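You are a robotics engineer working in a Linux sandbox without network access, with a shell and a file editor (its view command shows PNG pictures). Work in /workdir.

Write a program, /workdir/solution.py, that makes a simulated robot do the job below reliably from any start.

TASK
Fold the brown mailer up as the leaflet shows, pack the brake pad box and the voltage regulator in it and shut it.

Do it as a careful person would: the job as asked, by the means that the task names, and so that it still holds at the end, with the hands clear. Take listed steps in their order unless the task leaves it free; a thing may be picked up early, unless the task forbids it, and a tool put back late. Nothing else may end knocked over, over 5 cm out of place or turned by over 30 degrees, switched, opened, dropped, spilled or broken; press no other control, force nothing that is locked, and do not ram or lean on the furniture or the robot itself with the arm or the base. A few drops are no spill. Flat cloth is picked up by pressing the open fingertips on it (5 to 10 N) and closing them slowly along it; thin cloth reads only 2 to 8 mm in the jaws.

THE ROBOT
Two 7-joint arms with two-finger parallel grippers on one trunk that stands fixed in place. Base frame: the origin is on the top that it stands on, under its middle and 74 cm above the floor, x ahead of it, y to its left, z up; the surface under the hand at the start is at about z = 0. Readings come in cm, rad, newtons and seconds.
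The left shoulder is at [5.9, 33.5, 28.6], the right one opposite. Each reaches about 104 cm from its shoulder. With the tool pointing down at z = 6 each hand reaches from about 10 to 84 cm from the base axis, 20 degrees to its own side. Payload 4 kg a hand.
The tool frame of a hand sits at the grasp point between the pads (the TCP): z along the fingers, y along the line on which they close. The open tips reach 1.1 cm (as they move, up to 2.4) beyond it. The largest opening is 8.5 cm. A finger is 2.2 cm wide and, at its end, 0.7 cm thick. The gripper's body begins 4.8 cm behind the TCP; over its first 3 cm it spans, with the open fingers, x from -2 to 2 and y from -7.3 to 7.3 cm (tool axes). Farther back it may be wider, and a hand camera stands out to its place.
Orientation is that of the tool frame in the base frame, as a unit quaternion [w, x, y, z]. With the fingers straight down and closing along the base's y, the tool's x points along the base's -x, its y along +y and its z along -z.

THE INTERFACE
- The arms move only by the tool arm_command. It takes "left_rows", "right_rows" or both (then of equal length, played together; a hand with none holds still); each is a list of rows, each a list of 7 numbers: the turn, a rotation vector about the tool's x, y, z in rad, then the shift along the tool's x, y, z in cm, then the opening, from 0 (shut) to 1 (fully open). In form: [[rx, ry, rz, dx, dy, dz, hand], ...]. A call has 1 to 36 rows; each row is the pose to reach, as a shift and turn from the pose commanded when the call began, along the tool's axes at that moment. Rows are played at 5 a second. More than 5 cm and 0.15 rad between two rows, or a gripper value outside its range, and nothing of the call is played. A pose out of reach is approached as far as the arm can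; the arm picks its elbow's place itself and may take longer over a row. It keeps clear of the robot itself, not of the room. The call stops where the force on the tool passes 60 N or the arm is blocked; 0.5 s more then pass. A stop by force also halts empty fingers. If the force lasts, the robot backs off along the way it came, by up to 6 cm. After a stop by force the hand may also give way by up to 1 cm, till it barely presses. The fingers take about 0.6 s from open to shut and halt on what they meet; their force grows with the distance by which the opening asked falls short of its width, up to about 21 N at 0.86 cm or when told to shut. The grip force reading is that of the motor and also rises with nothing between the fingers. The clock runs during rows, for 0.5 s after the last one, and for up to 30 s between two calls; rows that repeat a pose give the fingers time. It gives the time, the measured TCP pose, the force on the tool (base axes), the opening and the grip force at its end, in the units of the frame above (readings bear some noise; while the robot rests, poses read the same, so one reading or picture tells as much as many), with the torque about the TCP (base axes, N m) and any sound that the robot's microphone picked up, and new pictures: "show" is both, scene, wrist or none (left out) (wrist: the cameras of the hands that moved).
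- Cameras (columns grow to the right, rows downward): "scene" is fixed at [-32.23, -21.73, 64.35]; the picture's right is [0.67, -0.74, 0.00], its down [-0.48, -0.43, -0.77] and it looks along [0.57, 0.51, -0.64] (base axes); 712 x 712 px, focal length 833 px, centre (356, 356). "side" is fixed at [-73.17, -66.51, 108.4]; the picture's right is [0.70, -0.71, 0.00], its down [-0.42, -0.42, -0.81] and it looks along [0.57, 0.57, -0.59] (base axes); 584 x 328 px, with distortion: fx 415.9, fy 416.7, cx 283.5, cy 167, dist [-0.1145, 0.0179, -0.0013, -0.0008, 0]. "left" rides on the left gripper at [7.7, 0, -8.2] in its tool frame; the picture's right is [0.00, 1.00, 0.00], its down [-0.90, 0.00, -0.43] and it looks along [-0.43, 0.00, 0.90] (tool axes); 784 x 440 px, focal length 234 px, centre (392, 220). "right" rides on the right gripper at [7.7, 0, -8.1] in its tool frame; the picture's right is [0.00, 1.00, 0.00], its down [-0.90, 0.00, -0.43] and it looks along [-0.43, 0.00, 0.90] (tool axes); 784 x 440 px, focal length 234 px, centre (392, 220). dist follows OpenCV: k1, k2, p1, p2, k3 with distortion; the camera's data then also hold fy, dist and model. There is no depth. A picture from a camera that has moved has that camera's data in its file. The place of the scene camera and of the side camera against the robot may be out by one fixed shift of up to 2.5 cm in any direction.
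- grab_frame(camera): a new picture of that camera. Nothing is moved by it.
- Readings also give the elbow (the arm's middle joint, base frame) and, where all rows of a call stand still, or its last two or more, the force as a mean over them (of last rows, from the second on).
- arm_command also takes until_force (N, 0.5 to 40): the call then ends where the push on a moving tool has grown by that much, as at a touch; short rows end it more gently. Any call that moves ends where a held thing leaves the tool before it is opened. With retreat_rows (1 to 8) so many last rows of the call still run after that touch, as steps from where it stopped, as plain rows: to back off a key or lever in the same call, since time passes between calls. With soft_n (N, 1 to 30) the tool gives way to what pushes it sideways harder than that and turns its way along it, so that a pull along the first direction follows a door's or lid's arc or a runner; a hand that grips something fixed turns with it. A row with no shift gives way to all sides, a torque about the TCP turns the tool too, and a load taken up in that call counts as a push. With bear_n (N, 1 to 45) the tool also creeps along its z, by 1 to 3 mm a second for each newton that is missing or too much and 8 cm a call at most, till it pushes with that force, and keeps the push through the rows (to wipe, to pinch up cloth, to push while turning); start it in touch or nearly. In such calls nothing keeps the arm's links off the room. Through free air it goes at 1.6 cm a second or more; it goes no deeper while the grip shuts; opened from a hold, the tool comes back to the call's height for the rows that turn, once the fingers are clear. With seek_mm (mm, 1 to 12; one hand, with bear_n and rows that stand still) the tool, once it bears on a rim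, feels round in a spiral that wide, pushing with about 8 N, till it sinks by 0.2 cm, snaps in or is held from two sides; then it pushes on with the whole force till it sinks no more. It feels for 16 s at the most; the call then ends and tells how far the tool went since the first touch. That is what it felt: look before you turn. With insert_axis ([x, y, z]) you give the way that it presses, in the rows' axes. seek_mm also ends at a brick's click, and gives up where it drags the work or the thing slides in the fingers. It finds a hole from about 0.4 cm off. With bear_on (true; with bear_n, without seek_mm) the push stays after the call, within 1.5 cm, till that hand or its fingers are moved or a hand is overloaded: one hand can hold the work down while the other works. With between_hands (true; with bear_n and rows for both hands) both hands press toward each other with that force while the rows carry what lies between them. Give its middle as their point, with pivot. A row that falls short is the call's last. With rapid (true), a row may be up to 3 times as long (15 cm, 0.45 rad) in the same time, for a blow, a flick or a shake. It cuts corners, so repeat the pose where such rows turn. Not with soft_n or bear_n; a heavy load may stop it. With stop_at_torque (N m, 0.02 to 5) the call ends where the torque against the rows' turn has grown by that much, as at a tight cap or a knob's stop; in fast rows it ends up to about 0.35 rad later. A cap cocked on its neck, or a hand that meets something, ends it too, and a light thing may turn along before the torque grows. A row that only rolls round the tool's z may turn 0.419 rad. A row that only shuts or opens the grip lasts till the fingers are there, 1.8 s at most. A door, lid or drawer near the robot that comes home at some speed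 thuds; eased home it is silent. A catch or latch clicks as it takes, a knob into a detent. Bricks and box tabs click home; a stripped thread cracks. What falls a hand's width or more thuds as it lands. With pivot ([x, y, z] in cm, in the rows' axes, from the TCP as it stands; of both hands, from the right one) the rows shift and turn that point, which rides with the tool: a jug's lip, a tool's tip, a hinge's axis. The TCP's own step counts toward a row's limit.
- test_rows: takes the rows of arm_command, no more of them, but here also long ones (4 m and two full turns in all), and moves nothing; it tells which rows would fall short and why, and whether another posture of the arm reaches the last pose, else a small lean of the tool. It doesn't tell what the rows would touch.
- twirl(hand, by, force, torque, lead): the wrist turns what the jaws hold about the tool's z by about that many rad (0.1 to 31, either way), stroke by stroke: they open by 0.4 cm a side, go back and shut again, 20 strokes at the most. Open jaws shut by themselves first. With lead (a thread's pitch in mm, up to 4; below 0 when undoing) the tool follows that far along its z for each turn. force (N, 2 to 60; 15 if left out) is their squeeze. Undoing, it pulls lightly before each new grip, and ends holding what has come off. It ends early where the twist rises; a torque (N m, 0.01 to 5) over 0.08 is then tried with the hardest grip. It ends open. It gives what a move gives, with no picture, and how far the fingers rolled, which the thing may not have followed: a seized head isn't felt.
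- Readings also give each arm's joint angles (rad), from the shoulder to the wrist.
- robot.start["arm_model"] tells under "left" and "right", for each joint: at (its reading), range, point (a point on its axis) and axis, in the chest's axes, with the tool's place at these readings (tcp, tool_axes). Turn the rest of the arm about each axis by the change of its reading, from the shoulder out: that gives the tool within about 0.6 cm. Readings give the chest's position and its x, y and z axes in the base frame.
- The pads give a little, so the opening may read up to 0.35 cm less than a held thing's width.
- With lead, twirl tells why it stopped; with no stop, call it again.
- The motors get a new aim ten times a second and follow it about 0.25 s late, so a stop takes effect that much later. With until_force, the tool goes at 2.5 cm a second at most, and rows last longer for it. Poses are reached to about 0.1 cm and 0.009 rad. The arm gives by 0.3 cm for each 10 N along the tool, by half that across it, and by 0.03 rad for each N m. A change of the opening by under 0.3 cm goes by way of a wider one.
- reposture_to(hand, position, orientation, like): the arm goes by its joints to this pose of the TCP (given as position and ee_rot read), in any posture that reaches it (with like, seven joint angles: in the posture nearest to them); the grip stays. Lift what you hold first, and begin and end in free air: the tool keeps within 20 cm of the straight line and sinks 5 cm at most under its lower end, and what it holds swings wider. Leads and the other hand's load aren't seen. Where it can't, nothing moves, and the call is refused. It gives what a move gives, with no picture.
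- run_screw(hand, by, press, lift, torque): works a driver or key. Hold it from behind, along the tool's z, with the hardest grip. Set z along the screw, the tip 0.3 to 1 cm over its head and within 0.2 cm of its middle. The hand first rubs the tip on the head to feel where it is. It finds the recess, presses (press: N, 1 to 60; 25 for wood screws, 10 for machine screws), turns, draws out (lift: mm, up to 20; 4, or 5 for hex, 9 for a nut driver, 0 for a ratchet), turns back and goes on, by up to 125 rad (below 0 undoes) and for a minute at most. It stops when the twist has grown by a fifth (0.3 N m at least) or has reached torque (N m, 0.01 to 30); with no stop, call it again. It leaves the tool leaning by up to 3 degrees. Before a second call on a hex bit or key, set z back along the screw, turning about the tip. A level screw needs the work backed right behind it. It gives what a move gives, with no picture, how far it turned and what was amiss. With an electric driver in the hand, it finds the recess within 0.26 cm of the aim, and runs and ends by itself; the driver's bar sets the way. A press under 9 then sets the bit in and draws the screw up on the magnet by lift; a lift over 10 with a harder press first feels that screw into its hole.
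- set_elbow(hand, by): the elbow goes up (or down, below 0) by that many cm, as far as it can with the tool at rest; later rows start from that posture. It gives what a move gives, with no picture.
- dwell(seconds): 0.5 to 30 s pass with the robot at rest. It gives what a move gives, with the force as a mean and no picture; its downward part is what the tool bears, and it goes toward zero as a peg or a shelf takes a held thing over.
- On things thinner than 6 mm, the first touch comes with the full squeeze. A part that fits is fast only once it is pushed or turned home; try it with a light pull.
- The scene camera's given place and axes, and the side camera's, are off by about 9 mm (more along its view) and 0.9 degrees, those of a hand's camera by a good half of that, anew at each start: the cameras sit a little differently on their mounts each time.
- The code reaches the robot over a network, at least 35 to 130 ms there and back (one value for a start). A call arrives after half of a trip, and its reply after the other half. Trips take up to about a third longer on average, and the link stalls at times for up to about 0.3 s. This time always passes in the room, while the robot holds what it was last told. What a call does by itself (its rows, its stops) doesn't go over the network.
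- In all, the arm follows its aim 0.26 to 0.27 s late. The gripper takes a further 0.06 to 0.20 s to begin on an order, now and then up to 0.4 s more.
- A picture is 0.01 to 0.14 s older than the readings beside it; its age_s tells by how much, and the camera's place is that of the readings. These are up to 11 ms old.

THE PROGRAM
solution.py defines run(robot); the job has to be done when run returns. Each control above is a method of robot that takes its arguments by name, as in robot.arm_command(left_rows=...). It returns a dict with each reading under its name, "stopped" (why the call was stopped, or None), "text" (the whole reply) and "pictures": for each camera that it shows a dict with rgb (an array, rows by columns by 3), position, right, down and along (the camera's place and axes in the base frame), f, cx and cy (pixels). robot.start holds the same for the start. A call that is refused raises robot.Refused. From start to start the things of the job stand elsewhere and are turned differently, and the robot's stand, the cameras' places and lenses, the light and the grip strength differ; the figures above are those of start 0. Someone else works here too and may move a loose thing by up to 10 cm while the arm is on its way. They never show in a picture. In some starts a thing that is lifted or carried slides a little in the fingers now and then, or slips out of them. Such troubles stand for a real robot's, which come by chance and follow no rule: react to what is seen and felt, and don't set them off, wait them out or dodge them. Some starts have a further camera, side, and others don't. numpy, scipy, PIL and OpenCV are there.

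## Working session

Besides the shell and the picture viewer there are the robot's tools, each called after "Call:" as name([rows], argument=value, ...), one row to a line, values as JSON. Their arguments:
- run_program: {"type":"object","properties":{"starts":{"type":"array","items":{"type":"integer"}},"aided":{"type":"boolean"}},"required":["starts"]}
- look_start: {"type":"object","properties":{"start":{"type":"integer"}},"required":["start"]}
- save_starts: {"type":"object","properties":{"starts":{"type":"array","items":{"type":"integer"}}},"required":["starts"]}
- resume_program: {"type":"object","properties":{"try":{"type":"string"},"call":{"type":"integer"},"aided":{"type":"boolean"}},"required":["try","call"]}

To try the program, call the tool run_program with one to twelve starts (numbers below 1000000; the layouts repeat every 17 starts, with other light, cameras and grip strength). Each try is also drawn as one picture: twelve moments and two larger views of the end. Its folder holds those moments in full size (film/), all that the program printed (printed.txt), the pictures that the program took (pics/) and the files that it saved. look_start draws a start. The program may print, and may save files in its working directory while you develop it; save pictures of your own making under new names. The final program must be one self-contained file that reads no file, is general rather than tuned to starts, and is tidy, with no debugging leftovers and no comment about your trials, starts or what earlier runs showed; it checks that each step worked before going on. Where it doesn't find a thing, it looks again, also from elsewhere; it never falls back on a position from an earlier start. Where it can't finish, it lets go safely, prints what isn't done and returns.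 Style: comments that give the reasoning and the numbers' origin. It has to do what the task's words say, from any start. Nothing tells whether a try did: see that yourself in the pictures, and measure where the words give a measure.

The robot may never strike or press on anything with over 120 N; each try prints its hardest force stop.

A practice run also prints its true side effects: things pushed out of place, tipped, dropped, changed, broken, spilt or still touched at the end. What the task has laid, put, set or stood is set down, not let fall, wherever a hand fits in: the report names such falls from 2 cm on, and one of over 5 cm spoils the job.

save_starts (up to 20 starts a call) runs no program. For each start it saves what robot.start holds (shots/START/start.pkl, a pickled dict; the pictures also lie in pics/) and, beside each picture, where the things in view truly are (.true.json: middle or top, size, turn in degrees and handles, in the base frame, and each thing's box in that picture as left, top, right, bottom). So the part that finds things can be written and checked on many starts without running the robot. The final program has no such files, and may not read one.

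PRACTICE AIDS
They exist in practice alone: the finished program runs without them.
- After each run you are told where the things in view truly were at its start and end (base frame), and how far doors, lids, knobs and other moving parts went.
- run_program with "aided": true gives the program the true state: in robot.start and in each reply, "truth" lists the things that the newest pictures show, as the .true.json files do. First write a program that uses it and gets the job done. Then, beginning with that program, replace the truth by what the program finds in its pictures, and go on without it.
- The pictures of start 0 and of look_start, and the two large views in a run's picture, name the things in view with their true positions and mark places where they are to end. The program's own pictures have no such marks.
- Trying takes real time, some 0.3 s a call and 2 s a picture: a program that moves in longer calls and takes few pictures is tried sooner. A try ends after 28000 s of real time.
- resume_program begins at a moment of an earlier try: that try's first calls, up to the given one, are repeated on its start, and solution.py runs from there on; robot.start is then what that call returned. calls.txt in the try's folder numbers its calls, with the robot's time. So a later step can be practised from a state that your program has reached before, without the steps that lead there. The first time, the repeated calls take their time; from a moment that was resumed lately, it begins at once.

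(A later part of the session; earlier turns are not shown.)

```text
truly, at the start (base frame, cm): brown mailer middle [14.3, 16.2, 0.2], turned -65.0 degrees; brake pad box middle [34.1, -12.3, 0.9], turned 97.0 degrees; brown mailer inside top [14.7, 16.4, 0.3], turned -65.0 degrees; voltage regulator middle [26.4, 38.2, 0.9], turned 170.0 degrees; mailer leaflet middle [51.4, 20.3, 13.3], turned -84.0 degrees; brown mailer right lid wing middle [33.4, 14.0, 0.2], turned to 0.0 degrees (shut 90.0, open 0.0); brown mailer right back ear middle [26.2, 9.9, 0.2], turned to 0.0 degrees (shut 90.0, open 0.0); brown mailer right inner wall middle [22.2, -0.9, 0.2], turned to -0.0 degrees (shut 90.0, open 0.0); brown mailer right wall top middle [20.8, 2.1, 0.2], turned to -0.0 degrees (shut 90.0, open 0.0); brown mailer right outer wall middle [19.3, 5.3, 0.2], turned to -0.0 degrees (shut 90.0, open 0.0); red plug middle [23.2, -11.4, 0.7], turned -90.0 degrees; brown mailer lid middle [29.3, 23.1, 0.2], turned to -0.0 degrees (shut 90.0, open 0.0); brown mailer back wall middle [21.9, 19.7, 0.2], turned to -0.0 degrees (shut 90.0, open 0.0); red plug middle [23.2, -16.6, 0.7], turned -90.0 degrees; brown mailer tuck flap middle [36.3, 26.3, 0.2], turned to -0.0 degrees (shut 90.0, open 0.0); brown mailer right front ear middle [11.4, 3.0, 0.2], turned to -0.0 degrees (shut 90.0, open 0.0)
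truly, at the end (base frame, cm): brown mailer middle [24.1, 19.0, 0.2], turned -90.0 degrees; brown mailer inside top [24.5, 19.0, 0.3], turned -90.0 degrees; voltage regulator middle [24.1, 15.5, 1.2], turned 180.0 degrees; red plug middle [23.2, -11.4, 0.7], turned -90.0 degrees; red plug middle [23.2, -16.6, 0.7], turned -90.0 degrees; brown mailer right wall top middle [24.1, 10.5, 6.4], turned to 93.0 degrees (shut 90.0, open 0.0); brown mailer left wall top middle [24.2, 27.5, 6.4], turned to 92.8 degrees (shut 90.0, open 0.0); blue plug middle [23.2, -19.9, 0.7], turned -90.0 degrees; brown mailer right back ear middle [26.9, 10.5, 3.1], turned to 89.6 degrees (shut 90.0, open 0.0); blue plug middle [23.2, -25.1, 0.7], turned -90.0 degrees; brown mailer left back ear middle [27.0, 27.5, 3.1], turned to 89.5 degrees (shut 90.0, open 0.0); brown mailer right outer wall middle [24.1, 10.2, 3.3], turned to 89.6 degrees (shut 90.0, open 0.0); brown mailer left outer wall middle [24.2, 27.9, 3.3], turned to 89.6 degrees (shut 90.0, open 0.0); brown mailer right lid wing middle [24.2, 11.8, 4.0], turned to 101.3 degrees (shut 90.0, open 0.0); brown mailer left inner wall middle [24.2, 27.1, 3.4], turned to 86.5 degrees (shut 90.0, open 0.0); brown mailer left lid wing middle [24.3, 26.3, 4.0], turned to 101.1 degrees (shut 90.0, open 0.0)
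truly, parts that move: brown mailer right lid wing turns from 90 (shut) to 0 (open) degrees: 0 at the start, 0 to 172 on the way, 101.3 at the end; brown mailer right back ear turns from 90 (shut) to 0 (open) degrees: 0 at the start, -63.8 to 172 on the way, 89.6 at the end; brown mailer right inner wall turns from 90 (shut) to 0 (open) degrees: -0 at the start, -0 to 100.7 on the way, 86.4 at the end; brown mailer right wall top turns from 90 (shut) to 0 (open) degrees: -0 at the start, -0 to 94.6 on the way, 93 at the end; brown mailer right outer wall turns from 90 (shut) to 0 (open) degrees: -0 at the start, -0 to 90.7 on the way, 89.6 at the end; brown mailer lid turns from 90 (shut) to 0 (open) degrees: -0 at the start, -46.9 to 91.5 on the way, 91.4 at the end; brown mailer back wall turns from 90 (shut) to 0 (open) degrees: -0 at the start, -0.1 to 159.3 on the way, 91.2 at the end; brown mailer tuck flap turns from 90 (shut) to 0 (open) degrees: -0 at the start, -29.2 to 112.1 on the way, 88 at the end
The mailer is folded, packed and shut.

start 80: the program ran to its end; ended at 1414 s after 533 calls; force stops 0; side effects: none; picture: runs/062_start80/film.png
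truly, at the start (base frame, cm): brown mailer middle [11.5, 16.7, 0.2], turned -113.0 degrees; brake pad box middle [28.8, -4.2, 0.9], turned 29.0 degrees; brown mailer inside top [11.9, 16.5, 0.3], turned -113.0 degrees; voltage regulator middle [33.8, 36.3, 0.9], turned 81.0 degrees; mailer leaflet middle [49.6, 12.8, 13.3], turned -86.0 degrees; brown mailer tuck flap middle [33.9, 7.3, 0.2], turned to -0.0 degrees (shut 90.0, open 0.0); brown mailer left lid wing middle [30.6, 19.5, 0.2], turned to 0.0 degrees (shut 90.0, open 0.0); brown mailer lid middle [26.7, 10.3, 0.2], turned to -0.0 degrees (shut 90.0, open 0.0); brown mailer right lid wing middle [22.8, 1.1, 0.2], turned to 0.0 degrees (shut 90.0, open 0.0); brown mailer back wall middle [19.2, 13.4, 0.2], turned to -0.0 degrees (shut 90.0, open 0.0); brown mailer left back ear middle [23.2, 23.4, 0.2], turned to 0.0 degrees (shut 90.0, open 0.0); red plug middle [23.2, -11.4, 0.7], turned -90.0 degrees; brown mailer right back ear middle [14.9, 3.6, 0.2], turned to 0.0 degrees (shut 90.0, open 0.0); red plug middle [23.2, -16.6, 0.7], turned -90.0 degrees; brown mailer left outer wall middle [16.2, 27.7, 0.2], turned to -0.0 degrees (shut 90.0, open 0.0); brown mailer left wall top middle [17.5, 30.9, 0.2], turned to -0.0 degrees (shut 90.0, open 0.0)
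truly, at the end (base frame, cm): brown mailer middle [24.0, 19.2, 0.2], turned -90.0 degrees; brake pad box middle [24.2, 22.6, 1.2], turned 1.0 degrees; brown mailer inside top [24.4, 19.2, 0.3], turned -90.0 degrees; voltage regulator middle [23.1, 15.4, 1.2], turned 178.0 degrees; brown mailer left lid wing middle [27.4, 26.7, 11.5], turned to 93.1 degrees (shut 90.0, open 0.0); brown mailer right lid wing middle [27.5, 11.9, 11.5], turned to 101.0 degrees (shut 90.0, open 0.0); brown mailer tuck flap middle [27.9, 19.2, 18.3], turned to 49.3 degrees (shut 90.0, open 0.0); red plug middle [23.2, -11.4, 0.7], turned -90.0 degrees; red plug middle [23.2, -16.6, 0.7], turned -90.0 degrees; brown mailer left wall top middle [24.0, 27.7, 6.4], turned to 93.0 degrees (shut 90.0, open 0.0); brown mailer right wall top middle [24.1, 10.6, 6.4], turned to 93.0 degrees (shut 90.0, open 0.0); blue plug middle [23.2, -19.9, 0.7], turned -90.0 degrees; brown mailer lid middle [29.7, 19.2, 11.4], turned to 0.7 degrees (shut 90.0, open 0.0); brown mailer left back ear middle [27.1, 27.7, 3.3], turned to 89.4 degrees (shut 90.0, open 0.0); brown mailer right back ear middle [27.1, 10.6, 3.3], turned to 89.4 degrees (shut 90.0, open 0.0); blue plug middle [23.2, -25.1, 0.7], turned -90.0 degrees
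truly, parts that move: brown mailer tuck flap turns from 90 (shut) to 0 (open) degrees: -0 at the start, -28.4 to 115.2 on the way, 49.3 at the end; brown mailer left lid wing turns from 90 (shut) to 0 (open) degrees: 0 at the start, 0 to 172 on the way, 93.1 at the end; brown mailer lid turns from 90 (shut) to 0 (open) degrees: -0 at the start, -46.2 to 30.2 on the way, 0.7 at the end; brown mailer right lid wing turns from 90 (shut) to 0 (open) degrees: 0 at the start, 0 to 172 on the way, 101 at the end; brown mailer back wall turns from 90 (shut) to 0 (open) degrees: -0 at the start, -0.1 to 159.3 on the way, 87 at the end; brown mailer left back ear turns from 90 (shut) to 0 (open) degrees: 0 at the start, -62.9 to 172 on the way, 89.4 at the end; brown mailer right back ear turns from 90 (shut) to 0 (open) degrees: 0 at the start, -62.9 to 172 on the way, 89.4 at the end; brown mailer left outer wall turns from 90 (shut) to 0 (open) degrees: -0 at the start, -0 to 90.7 on the way, 89.6 at the end
Trying to fold up the back wall: stopped in row 14 (left hand): the held thing left the tool; the commanded pose is now the measured one
Trying to shut the lid: injected
Trying to shut the lid: the lid does not lie flat
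Trying to shut the lid: the right arm does not reach its pose
Not done: shut the lid

start 87: the program ran to its end; ended at 324 s after 103 calls; force stops 0; side effects: none; picture: runs/062_start87/film.png
truly, at the start (base frame, cm): brown mailer middle [16.2, 53.8, 0.2], turned -85.0 degrees; brake pad box middle [30.5, 28.6, 0.9], turned 98.0 degrees; brown mailer inside top [16.6, 53.8, 0.3], turned -85.0 degrees; voltage regulator middle [29.0, 73.3, 0.9], turned 155.0 degrees; brown mailer left inner wall middle [14.6, 72.6, 0.2], turned to -0.0 degrees (shut 90.0, open 0.0); brown mailer left wall top middle [14.9, 69.2, 0.2], turned to -0.0 degrees (shut 90.0, open 0.0); blue plug middle [23.2, 4.9, 0.7], turned -90.0 degrees; brown mailer left front ear middle [7.2, 63.8, 0.2], turned to -0.0 degrees (shut 90.0, open 0.0); blue plug middle [23.2, 10.1, 0.7], turned -90.0 degrees; brown mailer left outer wall middle [15.2, 65.7, 0.2], turned to -0.0 degrees (shut 90.0, open 0.0); red plug middle [23.2, 13.4, 0.7], turned -90.0 degrees; wiring chart middle [42.4, -22.0, 13.3], turned -90.0 degrees; red plug middle [23.2, 18.6, 0.7], turned -90.0 degrees; brown mailer left back ear middle [23.4, 65.2, 0.2], turned to 0.0 degrees (shut 90.0, open 0.0); brown mailer front wall middle [8.0, 53.1, 0.2], turned to 0.0 degrees (shut 90.0, open 0.0); blue lead middle [11.5, 7.5, 0.3]
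truly, at the end (base frame, cm): brown mailer middle [7.3, 53.8, 0.2], turned -74.0 degrees; brake pad box middle [40.4, 34.1, 1.2], turned 102.0 degrees; brown mailer inside top [7.7, 53.9, 0.3], turned -74.0 degrees; voltage regulator middle [29.0, 73.3, 0.9], turned 155.0 degrees; mailer leaflet middle [48.2, 52.3, 13.3], turned -100.0 degrees; brown mailer tuck flap middle [30.6, 60.5, 0.2], turned to -0.0 degrees (shut 90.0, open 0.0); blue plug middle [23.2, 10.1, 0.7], turned -90.0 degrees; blue plug middle [23.2, 4.9, 0.7], turned -90.0 degrees; red plug middle [23.2, 13.4, 0.7], turned -90.0 degrees; brown mailer lid middle [23.1, 58.4, 0.2], turned to 0.0 degrees (shut 90.0, open 0.0); red plug middle [23.2, 18.6, 0.7], turned -90.0 degrees; brown mailer left lid wing middle [20.3, 68.0, 0.2], turned to 0.0 degrees (shut 90.0, open 0.0); brown mailer right lid wing middle [25.9, 48.7, 0.2], turned to 0.0 degrees (shut 90.0, open 0.0); brown mailer back wall middle [15.3, 56.1, 0.2], turned to -0.0 degrees (shut 90.0, open 0.0); blue lead middle [11.5, 7.5, 0.3]; brown mailer left back ear middle [12.2, 66.4, 0.2], turned to 0.0 degrees (shut 90.0, open 0.0)
truly, parts that move: brown mailer left inner wall turns from 90 (shut) to 0 (open) degrees: -0 at the start, -0 to -0 on the way, -0 at the end; brown mailer left wall top turns from 90 (shut) to 0 (open) degrees: -0 at the start, -0 to -0 on the way, 0 at the end; brown mailer left front ear turns from 90 (shut) to 0 (open) degrees: -0 at the start, -0 to -0 on the way, -0 at the end; brown mailer left outer wall turns from 90 (shut) to 0 (open) degrees: -0 at the start, -0 to -0 on the way, -0 at the end; brown mailer left back ear turns from 90 (shut) to 0 (open) degrees: 0 at the start, 0 to 0 on the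 way, 0 at the end; brown mailer front wall turns from 90 (shut) to 0 (open) degrees: 0 at the start, 0 to 0 on the way, 0 at the end; brown mailer right lid wing turns from 90 (shut) to 0 (open) degrees: 0 at the start, 0 to 0 on the way, 0 at the end; brown mailer lid turns from 90 (shut) to 0 (open) degrees: -0 at the start, -0 to -0 on the way, 0 at the end
Trying to set the brake pad box aside: the table is not felt under the load
Trying to set the brake pad box aside: the brake pad box is not where it was
Trying to set the brake pad box aside: the brake pad box is not to be seen
Not done: set the brake pad box aside; set the voltage regulator aside; fold up the back wall; fold up the front wall; fold in the right front ear; fold in the right back ear; fold in the left front ear; fold in the left back ear; roll over the left side wall; roll over the right side wall; pack the brake pad box; pack the voltage regulator; shut the lid
```

```bash
cd /workdir/dev; cut -c1-220 ../runs/062_start87/log.txt | head -90; grep -h BELOW ../runs/062*/log.txt | awk '{printf "%s;", $0}' | tr -s ' '
```

```text
STEP 0 look at the table 0.0 0
  1 park:350 L [33.8 48 32.1] err[-0.2 -0.03 0.12] w8.50   | box 16.2 53.8 5
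  2 park:350 R [32.7 -10 32 ] err[-0.26 -0.05 -0.02] w8.50   | 
  7 travel:391 R [22.1 15.1 20 ] w8.50   | 
  8 views_from:1170 R [22.2 15.1 20 ] w8.50   | 
  10 views_from:1170 R [22 27 20] w8.50   | 
  12 views_from:1170 R [30 -3 20] w8.50   | 
  14 views_from:1170 R [29 -29 19.9] w8.50   | 
  16 park:350 R [33.1 -9.9 32 ] w8.50   | 
  18 travel:391 L [30.9 72.1 20 ] w8.50   | 
  19 views_from:1170 L [30.9 72.1 20 ] w8.50   | 
  21 views_from:1170 L [31.1 60 20 ] w8.50   | 
  23 park:350 L [34 48 32] w8.50   | 
FAULT []
  25 park:350 L [34 66 31.9] w8.50   | 
  26 park:350 R [32.9 7.9 32.3] err[-0.06 -0.06 0.26] w8.50   | 
  SURVEY 0.86 (16.3 53.8 5) [0.07, 0.05, 0.0] stands (43.8 43.5 -1) (33.2 -20.8 0) places (20.0 36.5 50) (32.3 35.5 5) (36.3 29.5 5) (30.3 35.5 0) (33.3 32.5 -10) (28.5 29.0 -15) 1 (30.4 28.9 278)>(51.3 10.5 0)r (29.6 73
STEP 26 set the brake pad box aside 86.4 302
  28 travel:391 R [30.4 29 11.8] w8.50   | 
  29 ITEM 30.5 28.8 278 ERR [ 0.15 -0.02] 0.0
  30 pick:1317 R [30.6 28.8 9.7] w6.60   | 
  31 pick:1318 R [30.6 28.7 4.8] w6.65   |  brake [35.  36.6  0.9] 99.0
  32 BELOW False 0.23 [-6.43  3.68] true [-7.15  5.55]
  33 let_go:1477 R [30.6 28.8 7.9] w7.34   | 
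  34 park:350 R [33 8 31.9] w7.34   | 
  35 park:350 R [33 8.1 31.9] w8.50   | 
  37 travel:391 R [30.6 28.7 11.8] w8.50   | 
  38 ITEM 34.9 36.0 279 ERR [-0.57  0.22] 0.0
  39 park:350 R [32.8 8.2 31.9] err[-0.16 0.22 -0.1 ] w8.50   | 
  41 travel:391 R [35.2 34.8 11.8] err[0.09 0.17 0.16] w8.50   | 
  42 ITEM 35.0 36.9 279 ERR [ 0.27 -0.04] 0.0
  43 pick:1317 R [35.2 35.6 9.8] err[0.02 0.15 0.18] w6.63   | 
  44 pick:1318 R [35.3 35.5 4.6] w6.63   | 
  45 pick:1322 R [35.2 35.5 2.6] w6.63   | 
  46 pick:1326 R [35.2 35.5 2.6] w4.79   | 
  47 set_down:1350 R [50.3 10.7 4.8] err[0.37 0.16 0.96] F[4 2 14] w4.79   | box 12.4 53.0 4 brake [51.  10.7  3.3] 0.0 maile [51.9 41.1 13.3] -80.0
  48 set_down:1351 R [50.1 10.5 2.4] err[0.22 0.02 0.66] F[2 0 7] w4.79   |  brake [51.  10.5  1.3] 0.0
PRINT Trying to set the brake pad box aside: the table is not felt under the load
  49 set_down:1350 R [35.1 35.5 4 ] w4.79   | box 7.3 53.8 16 brake [35.  36.4  2.9] 100.0 maile [44.4 53.7 13.3] -110.0
  50 set_down:1351 R [35.2 35.5 3.6] err[0 0.01 1.9 ] w4.79 touch  | 
  51 let_go:1477 R [35.9 31 8.8] w6.30   |  brake [35.  36.5  1.2] 99.0
  52 park:350 R [33 8.1 31.8] err[0.03 0.12 -0.18] w6.30   | 
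  53 park:350 R [33.1 8.1 31.9] w8.50   | 
  55 travel:391 R [21.8 22.1 20 ] err[-0.19 0.08 -0.04] w8.50   | 
  56 views_from:1170 R [21.9 22.1 20 ] w8.50   | 
  58 park:350 R [33.1 7.9 32.1] w8.50   | 
  60 travel:391 L [30.1 70.8 20 ] w8.50   | 
  61 views_from:1170 L [30.1 70.8 20.1] w8.50   | 
  63 park:350 L [34.1 65.9 32.2] err[0.11 -0.1 0.15] w8.50   | 
  64 LOOK q[0.05, 0.9] 7.4 53.9 16  ERR 0.06 0.12 0.12 
  66 travel:391 R [30 -16.9 34 ] w8.50   | 
  68 travel:391 L [35.1 35.4 11.5] F[-2 2 3] w8.50   |  brake [40.4 34.1  1.2] 102.0 maile [48.2 52.3 13.3] -100.0
  70 spot_item:1270 L [35.1 35.4 22.7] w8.50   | 
  72 spot_item:1270 L [35.2 43.3 22.6] w8.50   | 
  74 spot_item:1270 L [35.2 27.4 22.6] w8.50   | 
PRINT Trying to set the brake pad box aside: the brake pad box is not where it was
  76 let_go:1477 L [35.7 22.9 27.9] err[-0.2 -0.15 -0.05] w8.50   | 
  77 park:350 L [34.2 66.2 32 ] err[0.24 0.2 0.01] w8.50   | 
  78 park:350 R [33 7.9 32 ] w8.50   | 
  80 travel:391 R [21.8 21.8 20 ] err[-0.18 -0.17 0 ] w8.50   | 
  81 views_from:1170 R [21.9 21.8 20 ] err[-0.13 -0.18 0.03] w8.50   | 
  83 park:350 R [33 7.9 32.1] w8.50   | 
  85 travel:391 L [30 70.9 20.1] w8.50   | 
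  86 views_from:1170 L [30.1 70.8 20.1] w8.50   | 
  88 park:350 L [34 66 32] w8.50   | 
  89 LOOK q[0.91] 7.4 53.9 16  ERR 0.06 0.13 0.12 
  91 travel:391 R [24.1 -6.6 20.1] w8.50   | 
  92 views_from:1170 R [24.1 -6.6 20.1] w8.50   | 
  94 views_from:1170 R [23.8 10.5 20 ] w8.50   | 
  96 park:350 R [33 7.9 32.1] w8.50   | 
  98 travel:391 L [32.2 48.7 20.1] err[0.16 0.24 0.06] w8.50   | 
  99 views_from:1170 L [32 48.4 20 ] w8.50   | 
  101 views_from:1170 L [30.9 59.2 19.9] err[-0.07 -0.28 -0.07] w8.50   | 
  103 park:350 L [34 66 32] w8.50   | 
PRINT Trying to set the brake pad box aside: the brake pad box is not to be seen
PRINT Not done: set the brake pad box aside; set the voltage regulator aside; fold up the back wall; fold up the front wall; fold in the right front ear; fold in the right back ear; fold in the left front ear; fold in th
END 103 623 F=nan B=-0 L=0 T=-0 lFe=-0 rFe=-0 lBe=0 rBe=0 lO=-0 lT=0 lI=-0 rO=0 rT=0 rI=0 lW=0 rW=0 x=7 y=54 yaw=16
 30 BELOW True 0.41 [-0.37 -0.03] true [-0.12 -0.11]; 45 BELOW True 0.73 [-0.02 0.18] true [0.71 0.04]; 326 BELOW True 0.56 [0. 0.] true [ 0.2 -0. ]; 347 BELOW True 0.66 [0. 0.] true [0.33 0.03]; 30 BELOW True 0.43 [-0.12 -0. ] true [0.15 0.05]; 47 BELOW True 0.52 [ 0.4 -0. ] true [0.53 0.15]; 343 BELOW True 0.40 [ 0.25 -0.13] true [-0.22 0.25]; 364 BELOW True 0.72 [0. 0.] true [ 0.9 -0.11]; 30 BELOW True 0.52 [-0.12 -0.04] true [-0. -0.16]; 45 BELOW True 0.40 [-0.1 0.26] true [ 0.59 -0.09]; 321 BELOW True 0.52 [ 0.13 -0.12] true [-0.13 0.12]; 342 BELOW False 0.75 [ 3.5 -7.88] true [ 4.17 -8. ]; 30 BELOW True 0.46 [-0.03 -0.12] true [-0.07 -0.11]; 45 BELOW True 0.57 [0.13 0.25] true [ 0.69 -0.02]; 337 BELOW True 0.46 [ 0.25 -0.12] true [-0.1 -0.12]; 358 BELOW True 0.56 [-0.12 -0.12] true [0.43 0.25]; 30 BELOW True 0.55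 [ 0.12 -0.02] true [-0.28 0.01]; 45 BELOW True 0.54 [-0.24 -0.06] true [0.13 0.11]; 382 BELOW True 0.63 [ 0.25 -0. ] true [ 0.97 -0.02]; 440 BELOW True 0.59 [0. 0.] true [-0.3 -0. ]; 461 BELOW True 0.62 [-0.25 0. ] true [0.88 0. ]; 30 BELOW True 0.58 [0. 0.] true [-0.2 -0.1]; 45 BELOW True 0.41 [ 0.19 -0.32] true [0.81 0.15]; 302 BELOW True 0.45 [ 0.12 -0.25] true [-0.5 0.01]; 373 BELOW False 0.26 [-9.12 -0.13] true [-8.08 1.73]; 406 BELOW True 0.72 [-0.12 -0. ] true [ 0.75 -0.03]; 38 BELOW True 0.57 [0. 0.] true [0.04 0.12]; 54 BELOW True 0.58 [0. 0.] true [0.53 0.05]; 391 BELOW True 0.55 [0.25 0. ] true [-0.25 0.22]; 413 BELOW True 0.60 [-0.06 -0.17] true [0.45 0.1 ]; 30 BELOW True 0.42 [-0.25 -0.02] true [-0.14 0.14]; 45 BELOW True 0.58 [0.08 0.1 ] true [ 0.73 -0.14]; 337 BELOW True 0.49 [0.12 0. ] true [-0.12 -0.25]; 358 BELOW True 0.65 [-0.38 0. ] true [0.6 0.22]; 30 BELOW True 0.44 [-0.37 -0.03] true [0.16 0.19]; 45 BELOW True 0.53 [0. 0.] true [0.64 0.06]; 345 BELOW True 0.55 [0. 0.] true [-0.17 0.03]; 366 BELOW True 0.61 [ 0.13 -0.12] true [ 0.85 -0.01]; 34 BELOW True 0.45 [-0.25 0.03] true [0.43 0.05]; 53 BELOW True 0.37 [-0.12 -0.02] true [0.66 0.42]; 354 BELOW False 0.25 [-9.62 1.62] true [-9.43 1.9 ]; 387 BELOW True 0.55 [-0.25 0.25] true [0.35 0.14]; 30 BELOW True 0.56 [-0.17 -0.05] true [-0.07 -0.02]; 45 BELOW True 0.84 [-0.11 -0.14] true [ 0.45 -0.11]; 389 BELOW True 0.58 [-0. 0.12] true [-0.06 -0.1 ]; 412 BELOW True 0.56 [ 0.12 -0.02] true [-0.05 -0.16]; 433 BELOW True 0.61 [-0. 0.12] true [ 0.63 -0.21]; 32 BELOW False 0.23 [-6.43 3.68] true [-7.15 5.55];
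```

View /workdir/runs/062_start87/film.png

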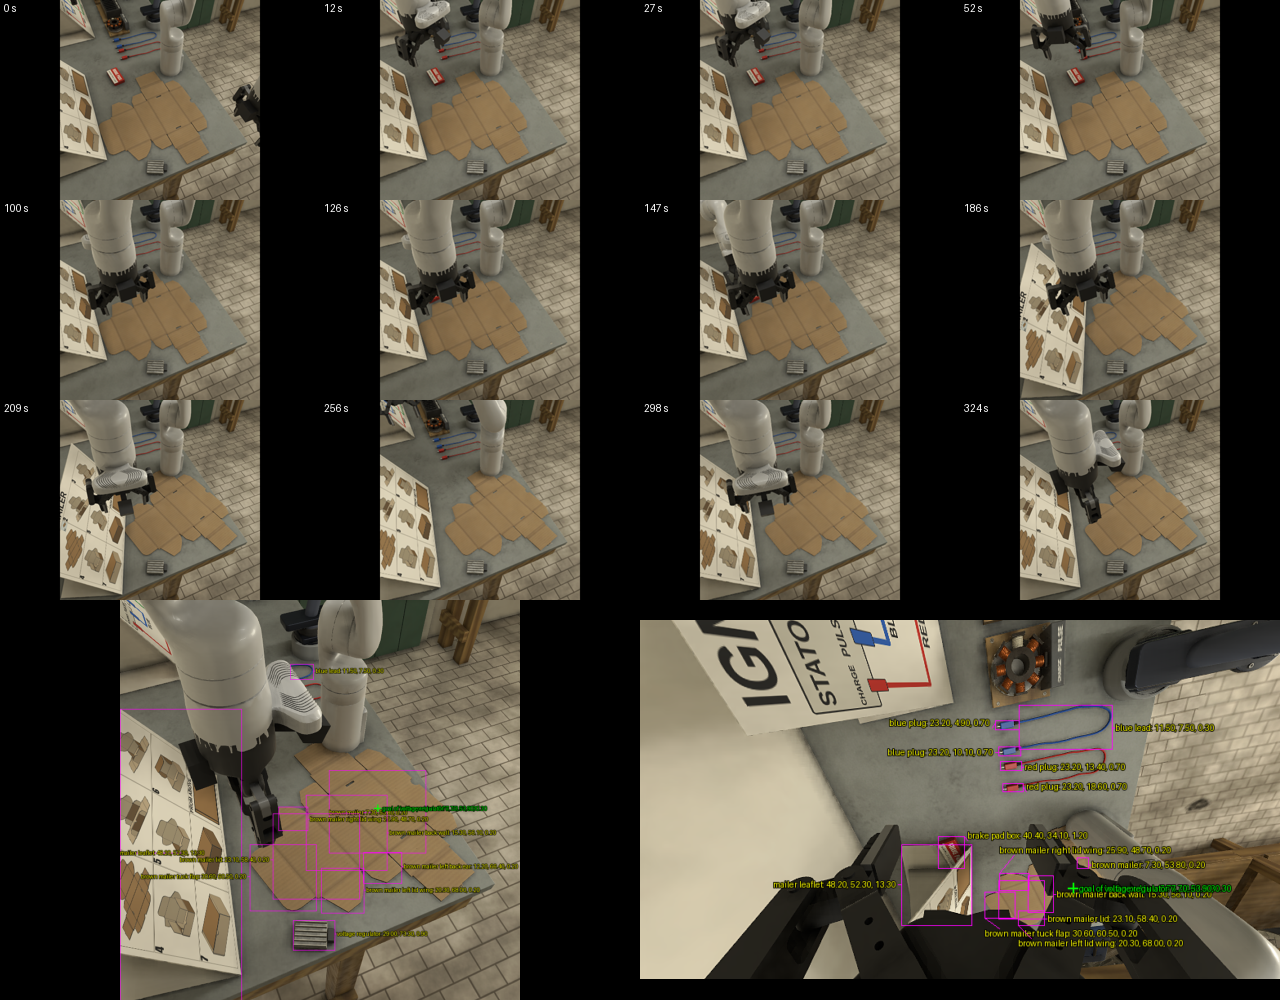

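```bash
cd /workdir/dev; sed -n '/STEP.*shut the lid/,$p' ../runs/062_start59/log.txt | sed -n '/close_lid/,$p' | grep -v 'park\|views_from' | cut -c1-330 | head -42; echo; sed -n '/injected/,$p' ../runs/062_start80/log.txt | grep -v 'park\|views_from' | cut -c1-260 | head -80
```

```text
  389 close_lid:1784 L [21.2 25.7 12.8] F[1 -2 -1] w0.33   | box 25.0 18.9 -0 tilt 1 L=31 T=89 brake [25.2 22.6  1.3] -180.0
  392 travel:391 R [26.3 19.1 17.9] err[-0.2 0.15 -0.14] w8.50   | box 25.0 18.9 0 tilt 1
  395 LOOK q[0.77] 25.1 19.1 -0  ERR 0.08 0.16 -0.04 
  396 approach:1438 R [27 18.9 18.2] err[0.14 -0.17 0.13] w8.50   | 
  397 close_lid:1789 R [25.1 19 13.3] w8.50   | 
  398 close_lid:1790 R [25 19 13.1] w7.16   | box 25.0 18.9 0
  399 close_lid:1792 L [21.1 25.7 13 ] w0.78   | box 25.2 18.9 -1 T=84
  400 close_lid:1793 L [21 33.7 13.1] w0.78   | box 25.4 19.6 2 brake [25.3 23.4  1.2] -178.0 volta [26.3 16.2  1.2] 2.0
  401 close_lid:1794 L [33.8 21.4 4.5] w0.01   | 
  402 close_lid:1795 L [31.9 21.3 4.6] F[3 0 -0] w0.01   | box 25.2 19.6 2
  403 close_lid:1797 R [22.7 19.1 9.9] F[1 -1 3] w7.68   | box 24.9 19.6 1 L=62 T=72 volta [25.8 16.1  1.2] 1.0
  404 close_lid:1797 R [22.6 19.1 9.5] err[0.6 0.05 -2.53] F[-2 -0 2] w7.00 STOP in row 8 (right hand): the held thing left the tool; the commanded pose is now the  | box 25.1 19.6 1 L=72 T=62
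  405 close_lid:1797 R [22 19.2 9.5] err[0.06 0.08 0.21] F[-0 -3 7] w0.00   | box 24.9 19.5 -1 L=86 T=43
  406 close_lid:1797 R [22 19.2 9.5] err[0.05 0.09 0.18] F[-1 -2 6] w0.00   | 
  407 close_lid:1798 R [22 19.2 9.4] F[-1 -3 9] w0.00   |  T=36
  408 lift:327 R [22.1 19.2 16.9] err[0.09 0.03 -0.48] w0.00   |  L=52 T=42
  409 close_lid:1800 L [33.5 32.7 8.6] err[-0.18 -0.15 0.03] w0.01   | box 24.9 19.5 -0
  414 travel:391 R [22.1 2.2 20 ] w8.48   | 
  420 travel:391 L [30 36.1 19.8] w8.50   | box 24.9 19.5 -0
  424 LOOK q[0.83] 25.0 19.7 -0 L=52 ERR 0.13 0.18 0.48 T+48
PRINT Trying to shut the lid: the lid has sprung open
  426 travel:391 R [22.1 2.5 20.1] err[0.06 -0.19 0.1 ] w8.48   | 
  431 travel:391 L [29.6 36.5 19.9] err[-0.36 -0.17 -0.12] w8.50   | box 24.9 19.5 -0
  435 LOOK q[0.93] 25.0 19.7 -0 L=51 T=42 ERR 0.14 0.16 0.51 
  438 travel:391 L [18.5 34.6 12.4] w5.46   | box 24.9 19.5 -0
  441 LOOK q[0.88] 25.1 19.5 -0 B=92 L=51 T=38 ERR 0.17 -0.03 0.11 T-4
  442 approach:1438 L [18.6 34.3 12.5] w5.46   | 
  443 take_tuck:1759 L [18.3 32.3 12.6] w5.46   | 
  444 pinch:1472 L [18.2 29.4 12.5] err[-0.02 3.03 -0.04] w5.46  left hand out of reach, approached as far as the arm can: row 5 (row 5: the arm would meet the robot's body; short by 0.6 cm and 0.0 rad) | 
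PRINT Trying to shut the lid: the left arm does not reach its pose
  445 let_go:1477 L [18.2 36.4 12.6] w6.98   | 
  448 travel:391 R [21.9 2.6 20 ] w8.48   | 
  454 travel:391 L [30 36.5 20 ] w8.50   | box 24.9 19.5 -0
  458 LOOK q[0.92] 25.1 19.7 -0 L=51 T=42 ERR 0.15 0.15 0.51 
  461 travel:391 L [17.9 34.4 12.2] err[-0.19 -0.06 0.05] w5.52   | box 24.9 19.5 -0
  464 LOOK q[0.84] 25.1 19.5 -0 B=91 L=51 T=38 ERR 0.15 0.03 0.29 T-4
  465 approach:1438 L [18.1 34.3 12.2] w5.52   | 
  466 take_tuck:1759 L [18.2 32.2 12.6] w5.52   | 
  467 pinch:1472 L [18.3 29.4 12.5] err[0.13 3.01 0.04] w5.52  left hand out of reach, approached as far as the arm can: row 5 (row 5: the arm would meet the robot's body; short by 0.8 cm and 0.0 rad) | 
PRINT Trying to shut the lid: the left arm does not reach its pose
  468 let_go:1477 L [18.2 36.4 12.4] err[-0.18 0.08 -0.15] w7.04   | 
PRINT Not done: shut the lid

PRINT Trying to shut the lid: injected
  476 let_go:1477 L [20.9 32.5 12.8] w1.84   | box 24.7 20.5 -11 L=5 T=44 brake [25.9 23.8  1.2] -10.0 volta [24.3 17.1  1.2] 169.0
  480 travel:391 R [22 1.7 20.1] w8.50   | 
  486 travel:391 L [29.9 35.8 19.9] err[-0.11 0.11 -0.14] w8.50   | 
  490 LOOK q[0.76] 24.8 20.5 -11 L=84 T=88 ERR 0.12 -0.04 0.07 L+79 T+43 rW-11
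  493 travel:391 R [21.8 21 15 ] F[-2 1 3] w0.02   | box 25.3 20.4 -11 L=2 T=82 brake [26.4 23.7  1.2] -10.0 volta [24.9 17.   1.2] 169.0
  496 LOOK q[0.84] 25.4 20.3 -10  ERR 0.13 -0.15 0.47 L+81 rW-11
  497 approach:1438 R [22.4 20.8 14.9] F[-1 1 2] w0.02   | box 25.4 20.4 -10 tilt 2 T=85
  498 feel_lid:1810 R [22.3 20.8 14.5] err[-0.03 -0.06 6.55] F[-1 1 2] w0.02 touch  | box 26.0 20.2 -10 brake [27.1 23.5  1.2] -9.0 volta [25.6 16.8  1.2] 170.0
  499 feel_lid:1812 R [22.3 20.7 12.8] err[-0.06 -0.09 -1.68] F[-1 0 2] w0.02   |  L=6 T=102
  500 lift:327 R [22.4 20.7 16.9] w0.02   |  T=58
PRINT Trying to shut the lid: the lid does not lie flat
  504 travel:391 R [21.9 3.3 20.1] w8.46   | 
  509 travel:391 L [30 37.3 20 ] w8.50   | 
  513 LOOK q[0.86] 26.1 20.1 -9 L=5 T=26 ERR 0.12 -0.07 0.55 T-27 rW-10
  516 travel:391 R [20.5 18.6 11 ] err[-0.21 -0.04 0.14] w4.52   | box 26.7 20.0 -9 L=12 T=114 brake [27.7 23.3  1.2] -7.0 volta [26.3 16.6  1.2] 172.0
  519 LOOK q[0.81] 26.8 20.0 -8  ERR 0.14 -0.03 -0.85 T-88 rW-11
  520 approach:1438 R [21.5 18.4 10.8] F[-1 1 2] w4.52   | box 27.7 20.0 -7 brake [28.5 23.3  1.2] -6.0 volta [27.3 16.5  1.2] 173.0
  521 pinch:1472 R [21.7 18.4 6 ] err[0.24 0 0.07] F[1 0 4] w3.12   | box 26.4 20.0 -8 B=87 L=1 brake [27.  23.4  1.2] -7.0 volta [24.9 16.5  1.2] 170.0
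  522 slide_to:1509 R [19.6 16.9 6 ] err[0.26 0.2 0.07] F[2 1 5] w3.08   | box 24.1 19.2 -0 brake [24.2 22.6  1.2] 1.0 volta [23.1 15.4  1.2] 178.0
  523 let_go:1477 R [19.6 16.8 8.7] err[0.2 0.13 -0.19] w3.96   | box 24.1 19.2 0 T=62
  527 LOOK q[0.96] 24.1 19.1 0  ERR 0.11 -0.14 6.88 T-21 rW-11
  530 travel:391 R [29.6 -2.8 28 ] err[3.41 -7.11 8.26] w5.58  right hand out of reach, approached as far as the arm can: row 3 (row 3: joint 4 at its end (1 is at the shoulder); short by 2.0 cm and 0.0 rad) | 
PRINT Trying to shut the lid: the right arm does not reach its pose
PRINT Not done: shut the lid
END 531 2506 F=88 B=87 L=1 T=49 lFe=89 rFe=89 lBe=89 rBe=89 lO=90 lT=93 lI=86 rO=90 rT=93 rI=86 lW=93 rW=101 x=24 y=19 yaw=-7
```

```bash
cd /workdir/dev; sed -n '76,262p' sight.py; cat vt.py; ./VL 062_start80/look0490
```

```text
# ---------------------------------------------------------------------------------------------------------------
# Seeing.

ITEM_HEIGHT = 1.8  # of both the brake pad box and the voltage regulator
PITCH = 0.125      # of the grid on which they are sought: six cells to each of the regulator's fins


def ramp(a, low, high):
    return np.clip((a - low) / (high - low), 0, 1)


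def sample(image, pixels):
    """The image at pixels (..., 2), zero outside it."""
    return ndimage.map_coordinates(image, [pixels[..., 1], pixels[..., 0]], order=1)


class Camera:
    """What is learnt about a camera: how it is off its stated place (shift, turn), and the table's colour in it."""

    def __init__(self, shift, twist):
        self.doubt = np.repeat([shift, twist], 3)
        self.error = np.zeros(6)
        self.table = None


class View:
    """One picture, with the colours taken relative to the grey table so that the camera's cast drops out."""

    def __init__(self, picture, camera, balls):
        self.camera, self.f = camera, picture["f"]
        self.centre = vec(picture["cx"], picture["cy"]) - 0.5
        self.eye = np.array(picture["position"], float)
        self.axes = np.array([picture[k] for k in ("right", "down", "along")], float)
        rgb = np.asarray(picture["rgb"], np.float32) + 4
        self.open = np.ones(rgb.shape[:2], np.float32)
        self.hide(balls)
        if camera.table is None:
            camera.table = self.table_colour(rgb)
        r, g, b = np.moveaxis(rgb / camera.table, 2, 0)
        self.light, self.tint = g, r - b
        r, g, b = (np.log(cv2.GaussianBlur(c, (0, 0), 0.8)) for c in (r, g, b))
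        # As logarithms, kraft card has red over blue from 0.6 in shade to 0.3 in bright light, and green midway
        # between them. In red print, even where glare makes it pink, green is as low as blue.
        warmth = r - b + 0.14 * np.minimum(np.exp(g), 1.6)
        self.red = ramp(r + b - 2 * g, 0.18, 0.35) * ramp(r - g, 0.15, 0.3) * self.open
        self.card = ramp(warmth, 0.36, 0.52) * (1 - self.red) * ramp(self.light, 0.12, 0.2)
        self.grey = 1 - ramp(np.maximum(abs(r - b), abs(r - g)), 0.25, 0.4)

    def table_colour(self, rgb):
        """The table is the least warm of the large surfaces before the robot."""
        pixels = self.project(grid((-5, 40), (-25, 70), 0.5, 0))
        shown = sample(self.open, pixels) > 0.99
        colours = np.column_stack([sample(cv2.blur(rgb[..., k], (3, 3)), pixels)[shown] for k in range(3)])
        colours = colours[colours[:, 1] > 0.5 * np.median(colours[:, 1])]
        warmth = np.log(colours[:, 0] / colours[:, 2])
        return np.median(colours[abs(warmth - np.percentile(warmth, 20)) < 0.08], 0)

    def hide(self, balls):
        """Blank out the robot."""
        for ball in balls:
            ray = ball[:3] - self.eye
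            if ray @ self.axes[2] > ball[3]:
                u = unit(np.cross(ray, self.axes[1]))
                ring = [cos(a) * u + sin(a) * np.cross(unit(ray), u) for a in range(0, 360, 45)]
                outline = self.project(ball[:3] + (1.1 * ball[3] + 0.4) * np.array(ring))
                cv2.fillConvexPoly(self.open, np.int32(outline), 0)

    def project(self, points):
        error = self.camera.error
        local = ((points - self.eye) @ self.axes.T - error[:3]) @ Rot.from_rotvec(error[3:]).as_matrix()
        return self.centre + self.f * local[..., :2] / np.maximum(local[..., 2:], 0.5)

    def relative(self, hand, local):
        """Put the view into the frame in which the hand, now at the pose `hand`, has the pose `local`."""
        R = local.R @ hand.R.T
        self.eye, self.axes = local.p + R @ (self.eye - hand.p), self.axes @ R.T
        return self

    def plan(self, image, points):
        """The image as it lies on the given points, zero where the robot hides them."""
        return sample(image * self.open, self.project(points))

    def cover(self, frames):
        """The pixels that the mailer would fill."""
        mask = np.zeros(self.open.shape, np.float32)
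        for name, (R, t) in frames.items():
            cv2.fillPoly(mask, [np.int32(8 * self.project(PANELS[name].corners @ R.T + t))], 1, shift=3)
        return mask

    def outline(self, frames):
        """Points of the mailer's silhouette: {panel: flat points}, and their pixels and normals in the picture."""
        mask, flat, pixels, normals = self.cover(frames), {}, [], []
        for name, (R, t) in frames.items():
            panel = PANELS[name]
            ray = R.T @ (self.eye - t) - panel.rim
            along = np.cross(EZ, panel.outward)
            aside = np.cross(along, ray) * np.sign(ray[:, 2:])
            aside /= np.linalg.norm(aside, axis=1, keepdims=True) + 1e-9
            # A cut edge is dark, so the brown ends with the face that looks at the camera; a crease is round.
            points = panel.rim + MID * np.where(panel.crease[:, None], aside, np.sign(ray[:, 2:]) * EZ)
            here, ahead, out = (self.project(p @ R.T + t) for p in (points, points + 0.2 * along, points + 0.2 * aside))
            normal = (ahead - here) @ [[0, 1], [-1, 0]]
            normal *= (np.sign(((out - here) * normal).sum(1)) / (np.linalg.norm(normal, axis=1) + 1e-9))[:, None]
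            shown = np.all([sample(mask, out + k * normal) < 0.5 for k in (1, 3, 5)]
                           + [sample(self.open, here + k * normal) > 0.99 for k in (-4, 4)], 0)
            flat[name] = points[shown]
            pixels.append(here[shown])
            normals.append(normal[shown])
        return flat, np.vstack(pixels), np.vstack(normals)

    def card_edge(self, pixels, normals, reach):
        """How far along each normal the card ends, within `reach` pixels; NaN where it doesn't."""
        offsets = np.arange(-reach - 3, reach + 3.1, 0.5)
        line = pixels[:, None] + offsets[:, None] * normals[:, None]
        step = ndimage.correlate1d(sample(self.card, line), np.r_[np.ones(6), 0, -np.ones(6)] / 6, 1, mode="nearest")
        step *= ndimage.minimum_filter1d(sample(self.open, line), 13, 1) > 0.99
        best = np.argmax((step - 0.3 * abs(offsets) / reach)[:, 6:-6], 1) + 6
        near = abs(offsets - offsets[best, None]) <= 2
        fall = np.maximum(0, -np.gradient(sample(self.tint, line), axis=1)) ** 2 * near + 1e-12 * near
        return np.where(step[np.arange(len(best)), best] > 0.5, fall @ offsets / fall.sum(1), np.nan)


def grid(xs, ys, pitch, z):
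    x, y = np.meshgrid(np.arange(*xs, pitch), np.arange(*ys, pitch), indexing="ij")
    return np.dstack([x, y, np.full(x.shape, z)])


def search_place(views, state, reach, swing):
    """The state moved to where, within `reach` (x, y) and `swing` degrees, it is brown inside and not around."""
    frames, pitch = panel_frames(state), max(max(reach) / 18, 0.6)
    origin = vec(state["x"], state["y"], 0)
    shifts = grid(*((-r, r) for r in reach), pitch, 0).reshape(-1, 1, 3)
    yaws = np.arange(-swing, swing + 1, 4 * pitch)
    inner = np.vstack([PANELS[n].within @ R.T + t for n, (R, t) in frames.items()])
    ring = np.vstack([(PANELS[n].rim + 1.5 * PANELS[n].outward)[::3] @ R.T + t for n, (R, t) in frames.items()])
    score = np.zeros((len(yaws), len(shifts)))
    for view in views:
        vote = (2 * view.card - 1) * view.open
        outer = ring[sample(view.cover(frames), view.project(ring)) < 0.5]
        for k, yaw in enumerate(yaws):
            for points, sign in ((inner, 1), (outer, -1)):
                moved = (points - origin) @ turn(EZ, yaw).T + origin + shifts
                score[k] += sign * sample(vote, view.project(moved)).mean(1)
    k, j = np.unravel_index(score.argmax(), score.shape)
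    return dict(state, x=origin[0] + shifts[j, 0, 0], y=origin[1] + shifts[j, 0, 1], yaw=state["yaw"] + yaws[k])


def search_angles(views, state, ranges):
    """Set each crease in `ranges` to the angle that covers the most card and the least else; ties keep the old."""
    def score(name, angle):
        frames = panel_frames({**state, name: angle})
        area = sum((view.cover(frames) * vote).sum() for view, vote in zip(views, votes))
        return area / len(views) - 0.02 * abs(angle - expected[name])

    expected, middle = state, vec(state["x"], state["y"], 3)
    votes = [(2 * v.card - 1) * v.open * (np.linalg.norm(v.eye - middle) / v.f) ** 2 for v in views]
    for name in 2 * list(ranges):
        angles = [state[name], *np.arange(*ranges[name], 6.0)]
        state = {**state, name: max(angles, key=lambda angle: score(name, angle))}
    return state


def fit_outline(views, state, doubt, cameras=()):
    """Fit the entries named in `doubt`, and the cameras' errors, to the card's edges by robust least squares.

    Gives the new state and the share of the visible outline that was found where that state has it."""
    def unpack(numbers):
        for k, camera in enumerate(cameras):
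            camera.error = numbers[len(doubt) + 6 * k:][:6]
        return {**state, **dict(zip(doubt, numbers))}

    def positions(numbers):
        frames = panel_frames(unpack(numbers))
        pixels = [view.project(np.vstack([flat[n] @ R.T + t for n, (R, t) in frames.items()]))
                  for view, (flat, _, _) in zip(views, outlines)]
        return (np.vstack(pixels) * np.vstack([normals for _, _, normals in outlines])).sum(1)

    numbers = prior = np.concatenate([[state[k] for k in doubt]] + [c.error for c in cameras])
    scale = np.concatenate([list(doubt.values())] + [c.doubt for c in cameras])
    for reach in (20, 14, 9, 6, 4, 3, 3):
        outlines = [view.outline(panel_frames(unpack(numbers))) for view in views]
        miss = np.concatenate([v.card_edge(pixels, normals, reach) for v, (_, pixels, normals) in zip(views, outlines)])
        found, miss = ~np.isnan(miss), np.nan_to_num(miss)
        now = positions(numbers)
        J = np.column_stack([(positions(numbers + 1e-3 * d) - now) * 1e3 for d in np.diag(scale)])
        change = np.zeros(len(numbers))
        for spread in reach * vec(0.5, 0.3, 0.2):
import os,sys,time,pickle,glob; os.chdir('/tmp')
for f in ('core','sight','paths','places','steps'): exec(compile(open(f'/workdir/dev/{f}.py').read(),f+'.py','exec'))
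sys.path.insert(0,'/workdir/dev')
from dv import montage
def rd(f):
    d=pickle.load(open(f if f[0]=='/' else glob.glob('/workdir/runs/'+f+'*.pkl')[0],'rb')); V=[]
    for s in d['views']:
        c=Camera(1,1); vars(c).update(s['cam']); p=dict(s['picture'],rgb=cv2.imdecode(s['picture']['rgb'],1)); V.append(View(p,c,s['balls'])); V[-1].rgb=p['rgb']
    return d,V
def overlay(v,state=None,zoom=1):
    im=v.rgb*(0.55+0.45*v.open[...,None])*1.2; im=cv2.resize(np.clip(im,0,255).astype(np.uint8),None,fx=zoom,fy=zoom,interpolation=cv2.INTER_CUBIC)
    if state:
        flat,p,n=v.outline(panel_frames(state)); m=v.card_edge(p,n,3)
        for q,e in zip(p,m): cv2.circle(im,tuple(np.int32(((q+.5)*zoom-.5)*4)),5,(0,255,0) if abs(e)<1 else (255,255,0) if abs(e)<2 else (255,0,0),-1,shift=2)
    return im
```

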